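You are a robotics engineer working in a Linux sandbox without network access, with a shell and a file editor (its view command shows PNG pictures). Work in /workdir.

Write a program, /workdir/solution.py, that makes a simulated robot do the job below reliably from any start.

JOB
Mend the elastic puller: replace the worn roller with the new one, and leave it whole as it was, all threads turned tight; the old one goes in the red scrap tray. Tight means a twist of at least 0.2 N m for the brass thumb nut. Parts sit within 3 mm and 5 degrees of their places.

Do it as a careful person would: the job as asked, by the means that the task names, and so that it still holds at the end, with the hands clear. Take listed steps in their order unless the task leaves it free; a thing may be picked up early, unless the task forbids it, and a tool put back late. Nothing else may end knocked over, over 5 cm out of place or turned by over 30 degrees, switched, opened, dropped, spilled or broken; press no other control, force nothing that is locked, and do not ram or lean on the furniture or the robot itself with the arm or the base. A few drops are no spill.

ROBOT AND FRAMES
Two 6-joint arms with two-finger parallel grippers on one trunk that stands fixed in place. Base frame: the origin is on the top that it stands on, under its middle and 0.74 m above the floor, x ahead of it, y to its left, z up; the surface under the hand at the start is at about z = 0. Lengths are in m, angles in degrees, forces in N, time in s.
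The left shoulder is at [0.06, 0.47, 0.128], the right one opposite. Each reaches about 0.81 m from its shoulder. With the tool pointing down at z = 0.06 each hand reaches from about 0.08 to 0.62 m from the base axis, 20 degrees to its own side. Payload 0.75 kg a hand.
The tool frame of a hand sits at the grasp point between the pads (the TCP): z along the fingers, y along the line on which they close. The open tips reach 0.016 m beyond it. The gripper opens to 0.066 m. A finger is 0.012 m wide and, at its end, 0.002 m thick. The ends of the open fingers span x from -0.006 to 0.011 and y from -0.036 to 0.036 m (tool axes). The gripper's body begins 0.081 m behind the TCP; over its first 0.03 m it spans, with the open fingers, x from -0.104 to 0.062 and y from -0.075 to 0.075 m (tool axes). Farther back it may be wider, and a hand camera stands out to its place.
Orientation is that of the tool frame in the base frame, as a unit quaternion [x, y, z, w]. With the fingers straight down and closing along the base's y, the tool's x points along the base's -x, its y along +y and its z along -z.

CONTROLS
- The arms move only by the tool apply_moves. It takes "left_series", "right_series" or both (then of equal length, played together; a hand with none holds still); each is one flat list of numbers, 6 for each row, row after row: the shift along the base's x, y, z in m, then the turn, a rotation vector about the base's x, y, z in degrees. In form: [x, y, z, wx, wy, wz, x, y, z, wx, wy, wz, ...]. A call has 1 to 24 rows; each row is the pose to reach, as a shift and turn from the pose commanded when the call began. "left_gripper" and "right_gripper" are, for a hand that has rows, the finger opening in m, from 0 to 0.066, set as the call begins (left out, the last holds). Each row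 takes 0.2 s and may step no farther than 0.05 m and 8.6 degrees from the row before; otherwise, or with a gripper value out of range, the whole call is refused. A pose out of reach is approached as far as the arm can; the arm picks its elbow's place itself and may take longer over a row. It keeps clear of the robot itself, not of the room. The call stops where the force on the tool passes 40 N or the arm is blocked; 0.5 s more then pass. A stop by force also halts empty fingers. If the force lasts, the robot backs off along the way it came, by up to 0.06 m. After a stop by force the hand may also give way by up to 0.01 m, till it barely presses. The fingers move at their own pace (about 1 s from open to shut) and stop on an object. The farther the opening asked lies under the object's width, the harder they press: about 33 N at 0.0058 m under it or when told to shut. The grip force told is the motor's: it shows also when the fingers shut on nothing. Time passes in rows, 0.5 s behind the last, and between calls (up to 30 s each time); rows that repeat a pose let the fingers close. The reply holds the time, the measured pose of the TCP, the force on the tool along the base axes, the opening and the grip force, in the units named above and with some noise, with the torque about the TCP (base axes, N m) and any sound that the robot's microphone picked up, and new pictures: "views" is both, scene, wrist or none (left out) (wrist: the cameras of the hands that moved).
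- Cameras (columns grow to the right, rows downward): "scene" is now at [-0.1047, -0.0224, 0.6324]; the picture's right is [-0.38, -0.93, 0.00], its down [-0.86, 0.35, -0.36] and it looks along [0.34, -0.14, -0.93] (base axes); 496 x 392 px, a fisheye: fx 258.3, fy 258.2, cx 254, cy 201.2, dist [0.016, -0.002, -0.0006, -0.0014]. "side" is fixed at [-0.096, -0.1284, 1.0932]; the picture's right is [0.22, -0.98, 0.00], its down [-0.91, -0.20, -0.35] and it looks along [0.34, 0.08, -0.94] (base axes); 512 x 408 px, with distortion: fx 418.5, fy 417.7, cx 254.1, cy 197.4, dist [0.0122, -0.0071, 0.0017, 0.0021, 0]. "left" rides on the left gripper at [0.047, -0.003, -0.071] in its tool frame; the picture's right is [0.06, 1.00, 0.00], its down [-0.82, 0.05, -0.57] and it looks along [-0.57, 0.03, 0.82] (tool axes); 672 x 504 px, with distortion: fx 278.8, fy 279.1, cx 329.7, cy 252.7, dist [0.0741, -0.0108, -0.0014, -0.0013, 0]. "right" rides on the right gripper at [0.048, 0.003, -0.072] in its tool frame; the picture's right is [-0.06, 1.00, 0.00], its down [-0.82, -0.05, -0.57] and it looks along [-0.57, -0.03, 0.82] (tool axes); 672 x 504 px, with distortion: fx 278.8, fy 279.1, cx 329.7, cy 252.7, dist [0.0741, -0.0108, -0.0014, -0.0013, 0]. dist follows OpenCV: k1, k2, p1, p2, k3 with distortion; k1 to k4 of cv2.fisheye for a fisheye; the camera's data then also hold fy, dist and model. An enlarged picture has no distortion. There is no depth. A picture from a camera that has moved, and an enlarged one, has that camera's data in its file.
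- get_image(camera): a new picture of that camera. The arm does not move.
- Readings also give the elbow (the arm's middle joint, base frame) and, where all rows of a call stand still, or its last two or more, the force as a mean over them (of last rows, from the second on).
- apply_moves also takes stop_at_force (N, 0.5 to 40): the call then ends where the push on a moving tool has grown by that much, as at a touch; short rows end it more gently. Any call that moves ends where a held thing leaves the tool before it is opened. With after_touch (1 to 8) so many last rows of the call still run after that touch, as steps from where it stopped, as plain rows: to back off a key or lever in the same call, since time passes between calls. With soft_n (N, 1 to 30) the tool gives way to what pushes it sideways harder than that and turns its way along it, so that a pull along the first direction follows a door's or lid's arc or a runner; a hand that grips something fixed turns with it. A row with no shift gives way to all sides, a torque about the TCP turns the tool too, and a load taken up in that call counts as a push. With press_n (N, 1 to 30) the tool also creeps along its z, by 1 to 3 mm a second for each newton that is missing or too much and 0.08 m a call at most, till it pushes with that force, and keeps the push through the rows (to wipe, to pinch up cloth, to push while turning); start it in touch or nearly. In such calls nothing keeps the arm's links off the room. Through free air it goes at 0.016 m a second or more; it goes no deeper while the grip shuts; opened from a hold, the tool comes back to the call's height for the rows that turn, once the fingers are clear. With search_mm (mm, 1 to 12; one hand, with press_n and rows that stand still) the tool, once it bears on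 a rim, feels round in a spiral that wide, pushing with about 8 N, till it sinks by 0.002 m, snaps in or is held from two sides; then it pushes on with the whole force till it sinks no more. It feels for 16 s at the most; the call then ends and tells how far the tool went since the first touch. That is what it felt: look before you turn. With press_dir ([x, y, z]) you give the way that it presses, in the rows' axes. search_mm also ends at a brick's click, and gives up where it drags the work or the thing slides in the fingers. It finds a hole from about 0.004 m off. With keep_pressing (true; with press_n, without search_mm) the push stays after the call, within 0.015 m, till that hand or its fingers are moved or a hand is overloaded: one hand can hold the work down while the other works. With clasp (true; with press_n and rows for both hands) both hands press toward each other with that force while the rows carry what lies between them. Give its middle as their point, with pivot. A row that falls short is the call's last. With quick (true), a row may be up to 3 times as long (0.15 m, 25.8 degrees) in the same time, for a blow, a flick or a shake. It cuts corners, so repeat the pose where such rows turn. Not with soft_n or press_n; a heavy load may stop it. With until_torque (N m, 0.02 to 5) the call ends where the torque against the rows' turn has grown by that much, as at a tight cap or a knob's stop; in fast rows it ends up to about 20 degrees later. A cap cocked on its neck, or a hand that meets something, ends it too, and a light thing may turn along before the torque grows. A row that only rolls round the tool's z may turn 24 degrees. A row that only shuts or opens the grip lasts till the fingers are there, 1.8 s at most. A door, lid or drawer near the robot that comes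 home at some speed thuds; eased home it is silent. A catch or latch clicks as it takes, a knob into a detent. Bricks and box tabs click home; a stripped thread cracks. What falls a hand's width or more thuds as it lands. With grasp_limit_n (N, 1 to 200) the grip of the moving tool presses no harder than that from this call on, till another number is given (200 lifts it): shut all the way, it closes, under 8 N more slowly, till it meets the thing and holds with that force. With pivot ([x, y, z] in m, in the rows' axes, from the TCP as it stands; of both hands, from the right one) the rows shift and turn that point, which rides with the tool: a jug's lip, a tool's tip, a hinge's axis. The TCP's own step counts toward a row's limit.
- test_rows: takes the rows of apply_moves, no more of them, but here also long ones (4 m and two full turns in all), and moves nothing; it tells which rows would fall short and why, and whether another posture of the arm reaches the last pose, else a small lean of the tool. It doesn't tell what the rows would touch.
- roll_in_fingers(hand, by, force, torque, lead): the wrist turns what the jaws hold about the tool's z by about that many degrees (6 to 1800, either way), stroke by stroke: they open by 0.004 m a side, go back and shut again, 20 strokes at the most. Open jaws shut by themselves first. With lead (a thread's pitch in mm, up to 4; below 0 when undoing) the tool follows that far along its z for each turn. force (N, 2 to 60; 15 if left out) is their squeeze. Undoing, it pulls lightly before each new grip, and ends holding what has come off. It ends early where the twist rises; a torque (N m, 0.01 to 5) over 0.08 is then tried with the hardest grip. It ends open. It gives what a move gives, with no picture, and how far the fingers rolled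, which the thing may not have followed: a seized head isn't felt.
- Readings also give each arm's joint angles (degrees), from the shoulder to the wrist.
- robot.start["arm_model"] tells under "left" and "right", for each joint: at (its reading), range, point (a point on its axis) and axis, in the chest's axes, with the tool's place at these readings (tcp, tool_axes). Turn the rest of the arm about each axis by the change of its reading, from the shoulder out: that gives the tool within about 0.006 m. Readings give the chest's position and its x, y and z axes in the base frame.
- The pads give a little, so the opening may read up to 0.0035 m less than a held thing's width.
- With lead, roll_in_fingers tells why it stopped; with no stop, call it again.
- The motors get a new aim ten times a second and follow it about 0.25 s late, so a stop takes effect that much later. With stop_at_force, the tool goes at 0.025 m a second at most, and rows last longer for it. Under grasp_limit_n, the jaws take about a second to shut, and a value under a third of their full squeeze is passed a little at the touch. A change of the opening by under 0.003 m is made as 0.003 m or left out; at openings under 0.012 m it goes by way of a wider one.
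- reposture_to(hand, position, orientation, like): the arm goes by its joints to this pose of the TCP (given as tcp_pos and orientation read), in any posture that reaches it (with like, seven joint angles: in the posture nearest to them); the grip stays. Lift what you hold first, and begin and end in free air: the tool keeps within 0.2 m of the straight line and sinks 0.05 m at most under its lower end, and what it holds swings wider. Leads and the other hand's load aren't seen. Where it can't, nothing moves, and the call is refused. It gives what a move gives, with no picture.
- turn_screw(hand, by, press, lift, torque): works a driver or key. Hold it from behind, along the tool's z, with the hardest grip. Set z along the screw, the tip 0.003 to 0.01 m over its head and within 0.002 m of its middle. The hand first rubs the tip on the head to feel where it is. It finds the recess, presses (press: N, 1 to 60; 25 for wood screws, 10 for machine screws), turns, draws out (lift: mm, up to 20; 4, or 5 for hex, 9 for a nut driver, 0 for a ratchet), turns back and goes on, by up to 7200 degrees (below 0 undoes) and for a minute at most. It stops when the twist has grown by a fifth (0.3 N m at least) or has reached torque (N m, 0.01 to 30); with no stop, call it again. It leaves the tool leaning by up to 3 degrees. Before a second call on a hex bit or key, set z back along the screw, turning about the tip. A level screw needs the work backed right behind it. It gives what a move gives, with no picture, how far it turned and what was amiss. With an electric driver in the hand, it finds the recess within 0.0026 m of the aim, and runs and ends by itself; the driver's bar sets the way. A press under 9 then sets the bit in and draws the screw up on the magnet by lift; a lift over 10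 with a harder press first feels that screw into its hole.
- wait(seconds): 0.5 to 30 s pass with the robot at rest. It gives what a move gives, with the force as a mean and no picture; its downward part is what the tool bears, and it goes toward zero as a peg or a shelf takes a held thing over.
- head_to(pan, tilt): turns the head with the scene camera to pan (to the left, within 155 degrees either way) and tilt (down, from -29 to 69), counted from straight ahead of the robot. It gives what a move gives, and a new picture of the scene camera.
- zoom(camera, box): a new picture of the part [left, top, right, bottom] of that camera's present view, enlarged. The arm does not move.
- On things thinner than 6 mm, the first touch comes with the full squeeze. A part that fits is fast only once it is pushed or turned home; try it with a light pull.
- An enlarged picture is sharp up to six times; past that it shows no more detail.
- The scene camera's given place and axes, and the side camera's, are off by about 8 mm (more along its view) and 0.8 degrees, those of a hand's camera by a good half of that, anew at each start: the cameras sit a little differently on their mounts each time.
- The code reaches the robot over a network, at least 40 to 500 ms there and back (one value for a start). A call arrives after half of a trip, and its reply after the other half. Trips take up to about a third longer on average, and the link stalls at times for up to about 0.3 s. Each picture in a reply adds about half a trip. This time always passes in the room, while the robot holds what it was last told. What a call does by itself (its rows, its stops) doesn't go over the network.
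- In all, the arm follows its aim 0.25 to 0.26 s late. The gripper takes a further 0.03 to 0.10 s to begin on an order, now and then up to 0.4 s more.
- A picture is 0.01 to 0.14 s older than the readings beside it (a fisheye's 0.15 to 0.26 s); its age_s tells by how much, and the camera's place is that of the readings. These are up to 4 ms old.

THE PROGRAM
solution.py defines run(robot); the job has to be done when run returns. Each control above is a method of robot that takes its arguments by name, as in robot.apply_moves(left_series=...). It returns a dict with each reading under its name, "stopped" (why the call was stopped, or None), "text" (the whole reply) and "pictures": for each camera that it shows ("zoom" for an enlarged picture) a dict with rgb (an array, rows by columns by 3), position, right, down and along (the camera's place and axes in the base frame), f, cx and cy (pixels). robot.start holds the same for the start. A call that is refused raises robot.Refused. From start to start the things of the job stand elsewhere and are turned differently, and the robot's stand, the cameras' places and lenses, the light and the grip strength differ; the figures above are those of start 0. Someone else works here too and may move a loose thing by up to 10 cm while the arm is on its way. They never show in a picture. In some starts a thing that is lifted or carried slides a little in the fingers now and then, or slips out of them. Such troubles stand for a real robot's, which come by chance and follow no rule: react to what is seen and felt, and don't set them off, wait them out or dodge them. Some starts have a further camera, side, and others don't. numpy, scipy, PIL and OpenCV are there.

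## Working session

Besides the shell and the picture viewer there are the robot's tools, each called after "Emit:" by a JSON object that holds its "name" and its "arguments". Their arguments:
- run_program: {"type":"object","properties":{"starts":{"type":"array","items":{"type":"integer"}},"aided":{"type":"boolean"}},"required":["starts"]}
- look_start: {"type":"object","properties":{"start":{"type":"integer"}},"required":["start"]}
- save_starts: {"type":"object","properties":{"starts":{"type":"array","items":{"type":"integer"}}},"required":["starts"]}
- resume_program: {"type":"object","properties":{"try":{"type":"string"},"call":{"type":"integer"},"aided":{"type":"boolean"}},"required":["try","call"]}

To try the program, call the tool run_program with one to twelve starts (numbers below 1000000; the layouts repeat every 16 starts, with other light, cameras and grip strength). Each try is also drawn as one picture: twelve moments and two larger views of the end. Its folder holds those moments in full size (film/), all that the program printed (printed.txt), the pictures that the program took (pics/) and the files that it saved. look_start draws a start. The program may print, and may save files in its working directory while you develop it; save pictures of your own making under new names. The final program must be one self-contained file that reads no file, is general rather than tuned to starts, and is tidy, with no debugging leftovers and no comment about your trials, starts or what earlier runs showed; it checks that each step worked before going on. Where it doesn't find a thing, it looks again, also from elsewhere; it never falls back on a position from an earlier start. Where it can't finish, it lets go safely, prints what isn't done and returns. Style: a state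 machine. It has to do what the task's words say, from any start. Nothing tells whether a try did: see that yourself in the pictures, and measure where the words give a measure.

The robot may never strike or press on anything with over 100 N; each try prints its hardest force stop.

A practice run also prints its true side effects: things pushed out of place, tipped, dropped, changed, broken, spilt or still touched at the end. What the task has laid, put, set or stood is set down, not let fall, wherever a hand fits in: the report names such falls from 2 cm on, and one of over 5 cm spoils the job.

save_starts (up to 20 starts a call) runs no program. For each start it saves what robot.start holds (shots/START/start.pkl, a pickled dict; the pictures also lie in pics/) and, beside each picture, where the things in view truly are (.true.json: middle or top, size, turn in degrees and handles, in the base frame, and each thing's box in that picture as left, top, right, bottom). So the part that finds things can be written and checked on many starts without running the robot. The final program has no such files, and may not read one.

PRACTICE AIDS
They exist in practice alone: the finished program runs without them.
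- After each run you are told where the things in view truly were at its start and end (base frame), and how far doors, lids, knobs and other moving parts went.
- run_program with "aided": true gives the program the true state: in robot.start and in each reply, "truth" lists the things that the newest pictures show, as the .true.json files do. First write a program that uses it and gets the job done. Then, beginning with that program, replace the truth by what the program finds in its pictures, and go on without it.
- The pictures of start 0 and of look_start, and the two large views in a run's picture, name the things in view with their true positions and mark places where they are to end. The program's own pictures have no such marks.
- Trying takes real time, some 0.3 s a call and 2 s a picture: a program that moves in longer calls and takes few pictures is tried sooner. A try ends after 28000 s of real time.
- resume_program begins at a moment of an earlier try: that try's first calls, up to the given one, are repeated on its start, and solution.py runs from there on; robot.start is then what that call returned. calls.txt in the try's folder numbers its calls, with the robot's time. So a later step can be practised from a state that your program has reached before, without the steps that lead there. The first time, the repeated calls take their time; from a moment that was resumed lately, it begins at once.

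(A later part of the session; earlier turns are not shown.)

```bash
cd /workdir; sed -n 1,520p src/60_job.py
```

```text
# ---------------------------------------------------------------- the job

def noise_at(point, shift=0.15, turn=0.04):
    """Scatter of the world's pose as the camera sees it, from a hand that is at this point."""
    lever = np.eye(6)
    lever[:3, 3:] = np.cross(np.eye(3), point)
    return lever @ np.linalg.inv(spread(shift, turn)) @ lever.T


class Job:
    """A state machine: each state does one step, checks it, and returns the next state."""

    PATIENCE, MOST_CHOICES = 20, 120
    CRUISE = 182.0
    STROKE = 150.0
    TWIST = 0.35
    SEATED = 2.0
    LEANS = (0, -15, 15, -30, 30, -45, 35)
    LOOKS = [(45, 20), (45, 60), (85, 40), (85, 90), (130, 70), (70, 130), (70, 180)]
    DRAGS = [(0, 3.0), (0, 1.0), (45, 1.0), (-45, 2.0), (-45, 1.0), (45, 2.0)]
    ANY_TURN = np.arange(-180, 180, 15)
    LEFT_REST = np.array([0.30, 0.47, 0.33])
    HEAD_TURNS = [(-20, 62), (5, 55), (-45, 55), (-20, 42)]
    CALIBRATION_POSES = [(0, 0, 205, 60), (0, -60, 190, 100), (0, 40, 190, 0), (0, 0, 185, -50), (0, 0, 180, 180)]
    STATIONS = [[(150, -190, 0), (220, -80, 0), (320, -130, 0), (410, -220, 0), (330, -330, 90), (200, -260, 90), (260, -90, 90)],
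                [(190, -60, 90), (300, -110, 140), (400, -200, 140), (420, -380, 90), (270, -330, 0), (170, -230, -60), (200, -90, -60)]]

    def __init__(self, robot):
        self.robot, self.hand, self.scene = robot, Hand(robot), Scene()
        self.wheel, *self.nuts, self.bridge, self.flange, self.worn, self.new = self.scene.parts
        self.order = [self.new, self.flange, self.bridge, *self.nuts, self.wheel]
        self.keyed = {self.new: (0, 90, 180, 270), self.bridge: (0,)}
        self.part, self.hold, self.grasped = None, None, None
        self.guesses, self.calibrated, self.towed = [], False, np.zeros(3)
        self.choices, self.setbacks, self.drags = 0, 0, 0
        self.state = self.park_left_arm

    def run(self):
        while self.state:
            self.step()

    def step(self):
        try:
            self.state = self.state()
        except (Setback, np.linalg.LinAlgError) as setback:
            print(f"{self.state.__name__}: {setback}")
            self.setbacks += 1
            if self.state in (self.give_up, self.withdraw):
                self.state = self.report
            else:
                self.state = self.recover if self.setbacks <= self.PATIENCE else self.give_up

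    # ------------------------------------------------------------ looking

    def look(self, radius=0, turns=(0,)):
        """Takes a picture from the hand and refines the calibration on the puller, if that is in view."""
        hand, calibration = self.hand, self.hand.calibration
        view = hand.look()
        tool = inv(calibration.seat())
        view.fingers = [(finger_bulk(hand.width), tool, 1.5)]
        view.covers = view.fingers + ([] if self.hold is None else [(self.part.shape, tool @ self.hold, 2.0)])

        def world(errors):
            return inv(calibration.tool(hand.joints, errors) @ calibration.seat(errors))

        noise, puller = noise_at(hand.tool[:3, 3]), self.scene.puller()
        guess, prior = calibration.expect(world, noise)
        if radius:
            view.fit = search(view, puller, spun(guess, turns), prior, radius, view.covers, 4)
        else:
            view.fit = Fit(view, puller, guess, prior, view.covers)
        if view.fit.share > 0.6 and view.fit.count > 80:
            calibration.learn(world, view.fit, noise)
        view.camera = hand.tool @ calibration.seat()
        return view

    def look_at_fingers(self):
        """Finds how the camera sits on the hand."""
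        hand, calibration = self.hand, self.hand.calibration
        view, shape, noise = hand.look(), finger_shape(hand.width), np.linalg.inv(spread(0.1, 0.1))

        def tool(errors):
            return inv(calibration.seat(errors))

        guess, prior = calibration.expect(tool, noise)
        fit = Fit(view, shape, guess, prior, (), (5, 3, 2, 1.5), strongest_shift(view, shape, guess, 18, 1.5))
        if fit.share > 0.85:
            calibration.learn(tool, fit, noise)
        return fit.share > 0.85

    def look_at_held(self):
        """Measures how the part sits in the fingers, where it may have slid or swung about the line between the pads."""
        view, part, seat = self.look(), self.part, self.hand.calibration.seat()
        guess, axes = inv(seat) @ self.grasped, np.kron(np.eye(2), self.grasped[:3, :3])
        fit = search(view, part.shape, [guess], spread((1.5, 1.5, 0.5), (0.5, 0.5, 3)), 8, view.fingers)
        for most in (24, 60):
            slides = [moved(guess, axes.T @ np.r_[0, 0, z, 0, swing * DEG, 0])
                      for z in (-4, 0, 4, 8) for swing in range(-most, most + 1, 6)]
            prior = axes.T @ spread((8, 0.7, 8), (0.7, 0.6 * most, 3)) @ axes
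            slid = search(view, part.shape, slides, prior, 45, view.fingers, 4)
            best = slid if slid.count > 1.1 * fit.count + 4 else fit
            if best.sound and self.hand.holds():
                self.hold = seat @ best.seen
                self.grasped = self.hold if best is slid else self.grasped
                return view
        raise Setback(f"the {part.name} was not seen in the fingers")

    def sight(self, thing, view, radius):
        """Finds a loose thing anew near the place where it was."""
        place, fit = self.scene.locate(thing, view, thing.pose, 5, radius)
        thing.pose = place if self.scene.borne_out(thing, view, fit) else None
        if thing.pose is None:
            raise Setback(f"the {thing.name} is not where it was")

    def look_at_tray(self):
        self.travel(hand_down(*self.scene.tray.pose[:2, 3], self.CRUISE, 30))
        self.hand.grip(WIDE_OPEN)
        view = self.look()
        self.sight(self.scene.tray, view, 45)
        return view

    def look_at_pin(self, part):
        """Notes whether a part is on its pin and how high it sits there, from two sides if need be."""
        for yaw in (40, 140):
            self.travel(hand_down(*part.home[:2, 3], 185, yaw))
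            lift = self.scene.lift_of(part, self.look(8))
            if lift is not None:
                break
        part.fitted, part.lift = lift is not None, max(lift or 0.0, 0.0)
        part.fast = part.fast and part.fitted and part.lift < self.SEATED

    # ------------------------------------------------------------ planning

    def room(self, tool, part, width=None):
        """How clear of everything but a part the open hand is at this pose and on its way out."""
        top = at_height(backed(tool, 45), self.CRUISE)
        needed = [tool] if tilt_of(tool) > 172 else [self.hand.righted(top), top, tool]
        if not all(map(self.hand.reaches, needed)):
            return -99.0
        skin = hand_points(width or part.opening)
        way_out = np.vstack([carry(backed(tool, way), skin) for way in (0, 8, 20, 32, 45, 70, 110)])
        return min(self.scene.clearance(way_out, part), carry(tool, skin[skin[:, 2] < -40])[:, 2].min() - 5)

    def room_to_grip(self, part, place):
        """The most room that the hand has, with its fingers straight down, round a part at this place."""
        return max(self.room(tool, part) for _, tools in part.grasps(place, (0,)) for tool in tools)

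    def roomiest(self, tools, rooms, least):
        """The numbers of the tool poses with more room than `least`; first those with much room and little turning."""
        turns = np.array([abs(self.hand.last_joint(tool) - 30) for tool in tools])
        return [i for i in np.argsort(0.02 * turns - np.minimum(rooms, 12)) if rooms[i] > least]

    def lifts_out(self, part, place, tool):
        """Whether a loose part is free to follow the tool on its way out."""
        way_out = np.vstack([carry(backed(tool, way) @ inv(tool) @ place, part.core) for way in range(3, 110, 3)])
        return self.scene.gap(way_out, part) > 0

    def plan_grasp(self, part, place, most=180, width=None, least=2.5):
        """The tool pose that holds a part most nearly upright and, if it can be, fit for putting it on.

        None if no grasp within `most` degrees of the part's axis has more room than `least` at this opening.
        """
        for swing, tools in part.grasps(place, (0,) if part.fitted else self.LEANS):
            if swing > most:
                break
            rooms = [self.room(tool, part, width) for tool in tools]
            if part in self.keyed and not swing:
                later = [max(self.room(home @ inv(place) @ tool, part) for home in spun(part.home, self.keyed[part])) for tool in tools]
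                rooms = np.minimum(rooms, np.maximum(2 * np.array(later), 2.6))
            for i in self.roomiest(tools, rooms, least):
                if part.fitted or self.lifts_out(part, place, tools[i]):
                    return tools[i]
        return None

    def plan_pick_up(self, part):
        """A grasp for a loose part, the opening for it and the room that it needs: in a tight place, less. None if there is none."""
        for width, least in ((part.opening, 2.5), (part.width + 5, 0.8)):
            grasp = self.plan_grasp(part, part.pose, 180, width, least)
            if grasp is not None:
                return grasp, width, least
        return None

    def plan_grasp_on_pin(self, part):
        grasp = self.plan_grasp(part, raised(part.home, part.lift))
        if grasp is None:
            raise Setback(f"there is no room to grip the {part.name}")
        return grasp

    def with_room(self, places, least):
        """Those of these poses for the held part that leave the hand room, the best first."""
        tools = [place @ inv(self.hold) for place in places]
        return [places[i] for i in self.roomiest(tools, [self.room(tool, self.part) for tool in tools], least)]

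    def attitudes_to_leave(self):
        """Attitudes in which the hand can set the held part down, the upright one first; it may tip the last degrees by itself."""
        for rest in (0,) if self.part is self.bridge else (0, 90, -90, 180):
            lean = wrap(lean_of(inv(self.hold)) + rest)
            short = lean - np.clip(lean, min(self.LEANS), max(self.LEANS))
            if abs(short) < 16 or self.part is self.bridge:
                yield tipped(rest - short, self.hold[1, :3])

    def plan_setting_down(self):
        """A pose for the held part: in the tray for the worn roller, else on a free spot where it can be gripped upright.

        A part that cannot be stood upright yet is laid so that the next grasp can raise it further.
        """
        scene, part = self.scene, self.part
        to_scrap = part is self.worn and tilt_of(self.hold) > 160 and not self.tray_is_taken()
        spots = scene.tray_spots() if to_scrap else scene.parking_spots(part)[:600:5]
        for attitude, least, spot in product(self.attitudes_to_leave(), (10.0, 4.0), spots):
            places = [part.stood(attitude, turned) for turned in spun(spot, (0, 180) if part is self.bridge else self.ANY_TURN)]
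            places = [place for place in self.with_room(places, least)
                      if tilt_of(place) < 45 or self.plan_grasp(part, place, tilt_of(place) - 32) is not None]
            if places and (to_scrap or self.room_to_grip(part, spot) > least - 1):
                return places[0]
        scene.tray.pose = None
        raise Setback(f"there is no room to set the {part.name} down")

    def plan_looks(self, part):
        """Two tool poses from which the camera has a close view of a loose part, from different sides; none if there is no room."""
        scene, corners, options = self.scene, carry(part.pose, part.corners), []
        for yaw, (height, aside) in product(self.ANY_TURN[::2], self.LOOKS):
            tool = hand_down(*part.spot(part.pose)[:2, 3], corners[:, 2].max() + height, yaw) @ pose((aside, 0, 0))
            if self.room(tool, None, WIDE_OPEN) > 6:
                hidden = scene.hides((tool @ self.hand.calibration.seat())[:3, 3], corners, part).mean()
                options.append((hidden + np.hypot(height, aside) / 500 + abs(self.hand.last_joint(tool)) / 3000, yaw, tool))
        if not options:
            return []
        _, yaw, first = min(options, key=lambda option: option[0])
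        return [first, min(options, key=lambda option: option[0] - min(abs(wrap(option[1] - yaw)), 90) / 200)[2]]

    def way_into_the_open(self, part):
        """A short shift that gives a part more room, also overhead and for the hand, or else brings it nearer to the arm."""
        corners = carry(part.pose, part.corners)
        upper = corners[corners[:, 2] > corners[:, 2].mean()]
        upper = np.vstack([upper, np.c_[upper[:, :2], upper[:, 2].clip(PLATE_TOP - 4)]])

        def merit(way):
            free = sum(min(self.scene.clearance(upper + share * way, part), 25) for share in (0.2, 0.5, 1, 1.5))
            room = np.clip(self.room_to_grip(part, pose(1.5 * way) @ part.pose), -60, 10)
            return free + room + 0.1 * self.hand.spare(pose(way) @ hand_down(*corners.mean(0), 0))

        return max((rot(UP * angle * DEG) @ [18, 0, 0] for angle in self.ANY_TURN), key=merit)

    def plan_touch(self, part, shift):
        """A tool pose with the nearly shut fingertips on a part's top that has room for this shift; None if there is none."""
        top = np.r_[part.spot(part.pose)[:2, 3], carry(part.pose, part.corners)[:, 2].max()]
        for ahead, lean in product((0, 0.3), (0, -30, 30, -45)):
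            tools = [hand_down(*top + ahead * shift, yaw) @ tipped(lean) @ pose((-PAD_X, 0, -TIP)) for yaw in self.ANY_TURN]
            rooms = [min(self.room(at @ tool, part, 6) for at in (pose(), pose(shift))) for tool in tools]
            for i in self.roomiest(tools, rooms, 2.0):
                return tools[i]
        return None

    def plan_drag(self, part):
        """The tool pose, the shift and the depth of pressing for a drag. Each one takes another way and depth.

        Where the tray has come along with the part, it is drawn back.
        """
        if self.scene.in_tray(part.spot(part.pose)) and norm(self.towed) > 18:
            tool = self.plan_touch(part, np.zeros(3))
            if tool is not None:
                return tool, -self.towed, 3.0
        for _ in self.DRAGS:
            turn, depth = self.DRAGS[self.drags % len(self.DRAGS)]
            self.drags += 1
            shift = rot(UP * turn * DEG) @ self.way_into_the_open(part)
            tool = self.plan_touch(part, shift)
            if tool is not None:
                return tool, shift, depth
        raise Setback(f"there is no room to get at the {part.name}")

    def sits_well(self):
        """Whether the held part can be fitted as it is held. A nut has to lie on the wrist's axis."""
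        part, hold = self.part, self.hold
        lean, depth = 180 - tilt_of(hold), hold[2, 3] - part.grasp[1]
        if part in self.nuts:
            return lean < 2.0 and abs(hold[0, 3]) < 1.8 and -3 < depth < 5
        return lean < 6.0 and abs(hold[0, 3] - part.grasp[0]) < 6 and -2 < depth < 6

    # ------------------------------------------------------------ moving

    def travel(self, goal, height=CRUISE):
        """Goes up, across and down. The hand crosses upright, and does not turn near the mast."""
        mast, corners = self.hand.calibration.base()[:2, 3], []
        if self.hold is not None:
            height = max(height, PULLER_TOP + 17 + carry(self.hold, self.part.corners)[:, 2].max())
        for end in (self.hand.tool, goal):
            top = at_height(end, max(height, end[2, 3]))
            righted = self.hand.righted(top)
            out = righted[:2, 3] - mast
            corners.append([top, righted, pose((*out * max(0, 200 / norm(out) - 1), 0)) @ righted])
        self.hand.glide(*corners[0], *corners[1][::-1], goal, step=35)

    def rise(self, height=CRUISE - 10):
        self.hand.glide(at_height(self.hand.tool, max(height, self.hand.tool[2, 3])), step=8)

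    def slide(self, goal, leg=8.0):
        """Moves along a pin or towards a surface in short legs, wiggling where it is held up; tells whether it arrived."""
        hand, lead = self.hand, 0.0
        begin, end = hand.tool[2, 3], goal[2, 3]
        for z in np.linspace(begin, end, int(np.ceil(abs(end - begin) / leg)) + 1)[1:]:
            for wiggle in (0, 0, 1.5, 3, 6):
                hand.glide(at_height(goal, z + lead), step=4, free=False)
                if wiggle:
                    hand.shake(wiggle * DEG)
                lag = z - hand.tool[2, 3]
                if abs(lag) < 3:
                    break
                lead = np.clip(lead + 0.6 * lag, -4, 4)
            else:
                return False
        return True

    def close_on(self, part, place):
        """Shuts the fingers and checks by their opening that the part is between them."""
        hand = self.hand
        hand.grip(0)
        if not -4.5 < hand.width - part.width < 1.5:
            raise Setback(f"the fingers missed the {part.name}")
        self.hold = inv(hand.tool) @ place
        self.hold[1, 3] = 0
        self.grasped = self.hold

    def let_go(self):
        self.hold = None
        self.hand.grip(self.part.opening)

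    def underside(self):
        return (self.hand.tool @ self.hold)[2, 3]

    def comes_along(self):
        """Pulls lightly at the gripped part and tells whether it is free."""
        hand = self.hand
        aim, tool = hand.aim, hand.tool
        for pull in (7, 10):
            hand.send([aim + hand.calibration.joints(raised(tool, pull), hand.joints) - hand.joints] * 2)
            rise = hand.tool[2, 3] - tool[2, 3]
            if rise > 2.0:
                return True
            if rise < 1.3:
                break
        hand.send([aim])
        return False

    def pull_wheel(self):
        hand = self.hand
        begin = hand.tool
        for rise in range(6, 40, 3):
            hand.glide(raised(begin, rise), step=5, free=False)
            if hand.tool[2, 3] > begin[2, 3] + 6:
                return
        raise Setback("the hand wheel does not come off")

    def press(self, goal, most):
        """Aims ever deeper below a pose until something snaps, the hand passes that pose or it pushes with `most` N."""
        hand, snapped = self.hand, False
        for depth in range(0, 45, 2):
            whole = hand.drive(hand.route([raised(goal, -depth)], 5), free=False)
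            snapped = hand.heard("snap")
            if snapped or not whole or hand.push > most or hand.tool[2, 3] < goal[2, 3] - 2.5:
                break
        hand.glide(hand.tool, free=False)
        return snapped

    def grip_nut(self, angle):
        """Turns the open hand to this angle of its last joint, centres it round the nut on its stud and grips it."""
        hand, part = self.hand, self.part
        place = raised(part.home, part.lift)
        hand.roll(angle)
        hand.go(hand_down(*place[:2, 3], place[2, 3] + part.grasp[1], yaw_of(hand.tool)), 0.5, 0.8, step=8)
        self.close_on(part, place)

    def unscrew(self):
        hand, part = self.hand, self.part
        for _ in range(16):
            self.grip_nut(self.STROKE)
            hand.roll(-self.STROKE)
            part.lift = min(part.lift + STROKE_LEAD, STUD_TOP - part.home[2, 3])
            if self.comes_along():
                return
            self.let_go()
        raise Setback(f"the {part.name} does not come off")

    def turn_home(self, drags):
        """Turns the gripped nut in short steps until it is tight or the stroke is used up; gives the highest twist.

        `drags` collects the readings of the wrist's friction alone.
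        """
        hand, twist, past = self.hand, 0.0, 0
        while hand.aim[5] < self.STROKE * DEG and twist < self.TWIST and past < 10:
            hand.roll(hand.aim[5] / DEG + (3 if past else 10))
            reading = hand.twist - np.median(drags)
            if reading > 0.08 or twist > 0.15:
                twist, past = max(twist, reading), past + 1
            else:
                past = 0
                drags.append(hand.twist)
        return twist

    def line_up(self, place):
        """Brings the held part's hole just over its pin."""
        hand, part = self.hand, self.part
        for height, leeway in ((10, 1.5), (2.5, 0.35)):
            self.look_at_held()
            if not self.sits_well():
                raise Setback(f"the {part.name} has slid in the fingers")
            over = at_height(place, part.pin_top + height)
            hand.go(over @ inv(self.hold), leeway, 2 * leeway, 0.6, self.hold[:3, 3], step=8, tries=20)

    def dip(self, depth):
        """Lowers the lined-up part to this depth under the top of its pin, with as little sway as can be."""
        sink = self.underside() - self.part.pin_top + depth
        self.hand.nudge(np.r_[0, 0, -sink, 0, 0, 0], [0.15, 0.15, 1, 3 * DEG, 3 * DEG, DEG], self.hold[:3, 3], free=False)

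    # ------------------------------------------------------------ states: finding things

    def park_left_arm(self):
        """The left hand is not needed; it waits on its own side."""
        place = np.array(self.hand.reply["left_tcp_pos"])
        if place[1] < 0.35:
            way = self.LEFT_REST - place
            rows = [[*way[:2] * share, way[2] * min(1, 4 * share), 0, 0, 0] for share in np.linspace(0, 1, 25)[1:]]
            reply = self.hand.call("apply_moves", left_series=np.ravel(rows).tolist())
            if reply["left_tcp_pos"][1] < 0.35:
                raise Setback("the left hand did not get out of the way")
        return self.find_puller

    def find_puller(self):
        """Looks for the puller from the head."""
        for pan, tilt in self.HEAD_TURNS:
            if self.guesses:
                break
            picture = self.hand.call("head_to", pan=pan + 3 * (self.setbacks % 4), tilt=tilt)["pictures"]["scene"]
            self.guesses = puller_guesses(View(picture), self.scene.puller())
        if not self.guesses:
            self.hand.glide(self.hand.calibration.base() @ hand_down(300, -470, 320, 0))
            raise Setback("the puller was not found")
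        return self.calibrate

    def calibrate(self):
        """Looks at the puller from several sides, to learn where the hand truly is."""
        hand, scene = self.hand, self.scene
        hand.calibration = Calibration(hand.chain, hand.calibration.told_seat, inv(self.guesses.pop(0)))
        hand.take_aim()
        hand.settle()
        self.travel(hand_down(-30, -20, 290, 0), 310)
        fingers = self.look_at_fingers()
        view = self.look(70, range(-15, 16, 3))
        for place in self.CALIBRATION_POSES:
            if view.fit.share < 0.58:
                raise Setback("the puller was not recognised from close by")
            hand.glide(hand_down(*place))
            view = self.look(20)
        if not (self.look_at_fingers() or fingers):
            raise Setback("the fingers were not recognised")
        base = hand.calibration.base()
        scene.robot = Shape().cylinder(55, 0, 700, *base[:2, 3]).cylinder(95, 0, 220, *carry(base, hand.chain.points[1])[:2])
        self.calibrated = True
        return self.survey

    def survey(self):
        """Looks over the bench from high up, maps it and finds what lies about."""
        hand, scene, views = self.hand, self.scene, []
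        if self.hold is None:
            hand.grip(WIDE_OPEN)
        wanted = [scene.tray] + [part for part in scene.parts[::-1] if not part.fitted and not self.carries(part)]
        for stations in self.STATIONS:
            for x, y, yaw in stations:
                self.travel(hand.calibration.base() @ hand_down(x, y, 305, yaw), 305)
                views.append(self.look(8))
            missing = scene.find(wanted, views)
            if not missing and self.setbacks < 4:
                break
        if missing:
            raise Setback(f"the {missing[0].name} was not found")
        return self.choose

    def examine(self):
        """Finds out from two sides how a part lies that the hand did not stand there, or that it is not there."""
        scene, part, views = self.scene, self.part, []
        self.rise()
        self.hand.grip(WIDE_OPEN)
        if scene.in_tray(part.spot(part.pose), -25):
            self.look_at_tray()
        for tool in self.plan_looks(part):
            self.travel(tool)
            views.append(self.look())
        part.pose = scene.examine(part, views) if views else None
        part.sure = part.pose is not None
        if not part.sure and not part.other_poses:
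            raise Setback(f"the {part.name} is not where it seemed to be")
        if part.sure:
            part.other_poses = []
        else:
            part.pose = part.other_poses.pop(0)
        return self.choose

    def carries(self, part):
        return self.hold is not None and part is self.part

    def scrapped(self):
        worn = self.worn
        return not worn.fitted and worn.pose is not None and worn.sure and self.scene.in_tray(worn.spot(worn.pose), 12)

    def tray_is_taken(self):
        """Whether a good part lies in the tray."""
        return any(part is not self.worn and self.scene.in_tray(part.spot(part.pose)) for part in self.scene.loose(self.scene.tray))

    def is_astray(self, part):
        """Whether a loose part is anywhere but in the tray, if it is the worn roller, or else upright on the bench."""
        if part is self.worn:
            return not part.sure or not (self.scrapped() or self.tray_is_taken())
        return not part.sure or tilt_of(part.pose) > 1 or part.pose[2, 3] > 1

    def choose(self):
        """Picks the next step from what is known of the parts."""
        scene = self.scene
        self.choices += 1
        if self.choices > self.MOST_CHOICES:
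```

```bash
cd /workdir; sed -n 520,830p src/60_job.py
```

```text
        if self.choices > self.MOST_CHOICES:
            return self.give_up
        if scene.tray.pose is None or any(not part.fitted and part.pose is None and not self.carries(part) for part in scene.parts):
            return self.survey
        due = next((part for part in self.order if not part.fast), None) if self.scrapped() else None
        if self.hold is not None:
            return self.put_on if self.part is due and self.sits_well() else self.set_down
        for part in scene.parts:
            if not part.fitted and self.is_astray(part):
                self.part = part
                return self.pick_up if part.sure else self.examine
        if self.worn.fitted:
            self.part = next(part for part in scene.parts if part.fitted)
            return self.take_off
        if due is None:
            return self.inspect
        self.part = due
        if not due.fitted:
            return self.pick_up
        return self.tighten if due in self.nuts else self.press_wheel if due is self.wheel else self.take_off

    # ------------------------------------------------------------ states: taking apart

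    def take_off(self):
        hand, part = self.hand, self.part
        place, grasp = raised(part.home, part.lift), self.plan_grasp_on_pin(part)
        self.travel(at_height(grasp, 175))
        hand.grip(part.opening)
        self.look()
        part.fast = False
        if part in self.nuts:
            self.unscrew()
        else:
            hand.go(grasp, 0.7, 0.8, step=8)
            self.close_on(part, place)
        clear = at_height(hand.tool, part.pin_top + 10 + part.grasp[1])
        if part is self.wheel:
            self.pull_wheel()
        if not self.slide(clear):
            raise Setback(f"the {part.name} does not come off")
        part.fitted = False
        self.rise()
        self.look_at_held()
        return self.choose

    def check_spot(self, place):
        """Looks at the held part and at where it is to go, and gives that place as it is now."""
        scene, view = self.scene, self.look_at_held()
        if scene.in_tray(place):
            before = scene.tray.pose
            self.sight(scene.tray, view, 15)
            return pose((scene.tray.pose - before)[:3, 3]) @ place
        if not scene.is_clear(view, self.part, place):
            raise Setback(f"something lies where the {self.part.name} was to go")
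        return place

    def set_down(self):
        hand, part, place = self.hand, self.part, self.plan_setting_down()
        self.travel(backed(place @ inv(self.hold), 130))
        for way in (130, 45):
            hand.glide(backed(place @ inv(self.hold), way))
            place = self.check_spot(place)
            if self.room(place @ inv(self.hold), part) < 2:
                return self.choose
        tool = place @ inv(self.hold)
        hand.go(backed(tool, 10), 1.5, 1.0, 1.0, step=10)
        if not self.slide(raised(tool, -1), 12) and hand.tool[2, 3] > tool[2, 3] + 8:
            raise Setback(f"the {part.name} met something on its way down")
        part.pose = part.left_at = self.scene.settled(part, place)
        part.sure = tilt_of(place) < 5 and tilt_of(self.hold) > 160
        self.let_go()
        hand.glide(backed(hand.tool, 45), step=10)
        if part.sure:
            self.sight(part, self.look(), 15)
        return self.choose

    # ------------------------------------------------------------ states: putting together

    def pick_up(self):
        hand, part = self.hand, self.part
        plan = self.plan_pick_up(part)
        if plan is None:
            return self.make_room
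        grasp, width, least = plan
        self.travel(backed(grasp, 50))
        hand.grip(width)
        for way, radius in ((45, 25), (22, 10)):
            hand.glide(backed(grasp, way), step=10)
            before = part.pose
            self.sight(part, self.look(), radius)
            grasp = part.pose @ inv(before) @ grasp
            if self.room(grasp, part, width) < least - 1:
                hand.glide(hand.tool @ pose(UP * (way - 45)), step=10)
                return self.choose
        hand.go(raised(grasp, 1), 0.7, 0.8, step=6)
        place, part.pose = part.pose, None
        self.close_on(part, place)
        hand.glide(backed(hand.tool, 45), step=8)
        self.look_at_held()
        return self.choose

    def make_room(self):
        """Turns to another loose part, if that one is in the fingers' way and can be gripped."""
        part = self.part
        for other in self.scene.parts:
            if other is part or other.fitted or not other.sure or norm((other.pose - part.pose)[:3, 3]) > 150:
                continue
            place, other.pose = other.pose, None
            in_the_way = self.plan_pick_up(part) is not None
            other.pose = place
            if in_the_way and self.plan_pick_up(other) is not None:
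                part.sure, self.part = False, other
                return self.pick_up
        return self.drag

    def drag(self):
        """Draws a part that the fingers cannot get round into the open, with their tips pressed on its top."""
        hand, part, tray = self.hand, self.part, self.scene.tray
        in_tray, before = self.scene.in_tray(part.spot(part.pose)), tray.pose
        tool, shift, depth = self.plan_drag(part)
        self.rise()
        hand.grip(6)
        self.travel(backed(tool, 45))
        hand.go(raised(tool, 3), 0.7, 0.5, step=6)
        hand.glide(raised(tool, -depth), pose(shift) @ raised(tool, -depth), step=3, free=False)
        hand.glide(backed(hand.tool, 45), step=8, free=False)
        part.pose, part.sure = pose(0.6 * shift) @ part.pose, False
        if in_tray:
            self.look_at_tray()
            self.towed += (tray.pose - before)[:3, 3]
        return self.choose

    def put_on(self):
        hand, part = self.hand, self.part
        if part in self.nuts:
            places = spun(part.home, [self.STROKE + hand.last_joint(part.home @ inv(self.hold))])
        else:
            places = self.with_room(spun(part.home, self.keyed.get(part, self.ANY_TURN)), 1.0)
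        if not places and part is self.bridge:
            places = self.with_room(spun(part.home, [180]), 1.0)
        if not places:
            return self.set_down
        place = places[0]
        self.travel(at_height(place, part.pin_top + 22) @ inv(self.hold))
        self.line_up(place)
        if part in self.nuts:
            return self.screw_on
        self.dip(5)
        if part is self.wheel:
            return self.snap_on
        if not self.slide(raised(place, -1.5) @ inv(self.hold)):
            raise Setback(f"the {part.name} stuck on its way down")
        self.let_go()
        part.fitted = True
        self.rise()
        lift = self.scene.lift_of(part, self.look())
        if lift is None or lift > self.SEATED:
            raise Setback(f"the {part.name} is not seen in its place")
        part.lift, part.fast = 0.0, True
        return self.choose

    def screw_on(self):
        """Sets the held nut on its stud and turns it until its thread has caught."""
        hand, part = self.hand, self.part
        self.dip(3)
        hand.roll(self.STROKE, until_torque=0.25)
        if self.comes_along():
            raise Setback(f"the thread of the {part.name} did not catch")
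        self.let_go()
        part.fitted, part.lift = True, 6.4
        return self.tighten

    def tighten(self):
        """Runs a nut down its stud stroke by stroke, and turns it tight."""
        hand, part = self.hand, self.part
        if norm(hand.tool[:2, 3] - part.home[:2, 3]) > 4 or hand.tool[2, 3] > 160:
            self.travel(hand_down(*part.home[:2, 3], 175, 60))
            hand.grip(part.opening)
            self.look()
            hand.roll(-self.STROKE)
        drags = []
        for angle in (-7, -4, -1):
            hand.roll(angle - self.STROKE)
            drags.append(abs(hand.twist))
        for _ in range(13):
            self.grip_nut(-self.STROKE)
            twist = 0.0
            if part.lift > 1.5:
                hand.roll(self.STROKE, until_torque=0.25)
                drags.append(hand.twist)
            else:
                twist = self.turn_home(drags)
            part.lift = max(0.0, part.lift - STROKE_LEAD)
            self.let_go()
            if twist > 0.28:
                self.rise()
                lift = self.scene.lift_of(part, self.look())
                if lift is None or lift > self.SEATED:
                    raise Setback(f"the {part.name} is not seen in its place")
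                part.lift, part.fast = 0.0, True
                return self.choose
        raise Setback(f"the {part.name} does not get tight")

    def snap_on(self):
        """Pushes the held wheel down its shaft until it snaps on."""
        hand, part = self.hand, self.part
        seated = part.home @ upright(0, 0, 0, yaw_of(hand.tool @ self.hold)) @ inv(self.hold)
        if not self.slide(raised(seated, 3)):
            raise Setback(f"the {part.name} did not go onto the shaft")
        snapped = self.press(seated, 30)
        self.let_go()
        part.fitted, part.lift, part.fast = True, 0.0, snapped
        self.rise()
        return self.choose

    def press_wheel(self):
        """Presses a wheel that lies loose on its shaft home with the fingertips, and tries it with a light pull."""
        hand, part = self.hand, self.part
        grasp = self.plan_grasp_on_pin(part)
        top = at_height(grasp, PULLER_TOP + TIP) @ pose((part.grasp[0] - PAD_X, 0, 0))
        self.travel(at_height(top, 175))
        self.look()
        hand.grip(6)
        hand.go(raised(top, 5), 0.7, 1.0, step=6)
        part.fast = self.press(top, 38)
        self.rise()
        if not part.fast:
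            hand.grip(part.opening)
            hand.go(grasp, 0.7, 0.8, step=8)
            self.close_on(part, part.home)
            if self.comes_along():
                raise Setback(f"the {part.name} did not snap on")
            self.let_go()
            part.fast = True
            self.rise()
        return self.choose

    # ------------------------------------------------------------ states: trouble, and the end

    def free_hand(self):
        """Gets the hand into free air. It keeps a part that comes along, and lets go of anything else."""
        hand, part = self.hand, self.part
        leans = tilt_of(hand.tool) < 170
        if leans:
            hand.glide(backed(hand.tool, np.clip(1.4 * (50 - hand.tool[2, 3]), 0, 45)), step=8, free=False)
        if hand.holds() and self.hold is not None and (leans or self.underside() > part.pin_top + 3 or self.comes_along()):
            part.fitted, part.fast, part.pose = False, False, None
            self.slide(at_height(hand.tool, max(hand.tool[2, 3] + 1, min(hand.tool[2, 3] + 70, self.CRUISE - 10))))
        elif part is not None:
            part.left_at = part.left_at if self.hold is None else hand.tool @ self.hold
            self.let_go()
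        self.rise()
        hand.take_aim()
        hand.settle()

    def recover(self):
        """After a setback: frees the hand and finds out where the part in question is now."""
        if not self.calibrated:
            return self.park_left_arm
        self.free_hand()
        if self.hold is not None:
            self.travel(hand_down(-40, -40 * (self.setbacks % 3), self.CRUISE + 40, yaw_of(self.hand.tool)))
            self.look_at_held()
        elif self.part is not None:
            rival = {self.worn: self.new, self.new: self.worn}.get(self.part)
            if rival is None or not rival.fitted:
                self.look_at_pin(self.part)
            self.part.pose = None
        return self.choose

    def inspect(self):
        """Checks that the parts on top sit in their places and that the worn roller lies in the tray."""
        for self.part in (self.bridge, *self.nuts, self.wheel):
            self.look_at_pin(self.part)
            if not self.part.fast:
                raise Setback(f"the {self.part.name} is not in its place")
        self.part = None
        self.sight(self.worn, self.look_at_tray(), 15)
        return self.withdraw if self.scrapped() else self.choose

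    def give_up(self):
        """Puts down what the hand still holds."""
        if not self.calibrated:
            return self.report
        self.free_hand()
        if self.hold is not None:
            tool = self.plan_setting_down() @ inv(self.hold)
            self.travel(backed(tool, 45))
            self.hand.glide(backed(tool, 10), step=10)
            self.slide(raised(tool, -3))
            self.let_go()
            self.hand.glide(backed(tool, 45), step=10)
        return self.withdraw

    def withdraw(self):
        self.travel(self.hand.calibration.base() @ hand_down(280, -330, 305, 0), 305)
        return self.report

    def report(self):
        undone = [f"the {part.name} is not fast in its place" for part in self.order if not part.fast]
        if not self.scrapped():
            undone.append("the worn roller is not in the scrap tray")
        print("Not done: " + "; ".join(undone) + "." if undone else "The puller is mended.")


def run(robot):
    Job(robot).run()
```

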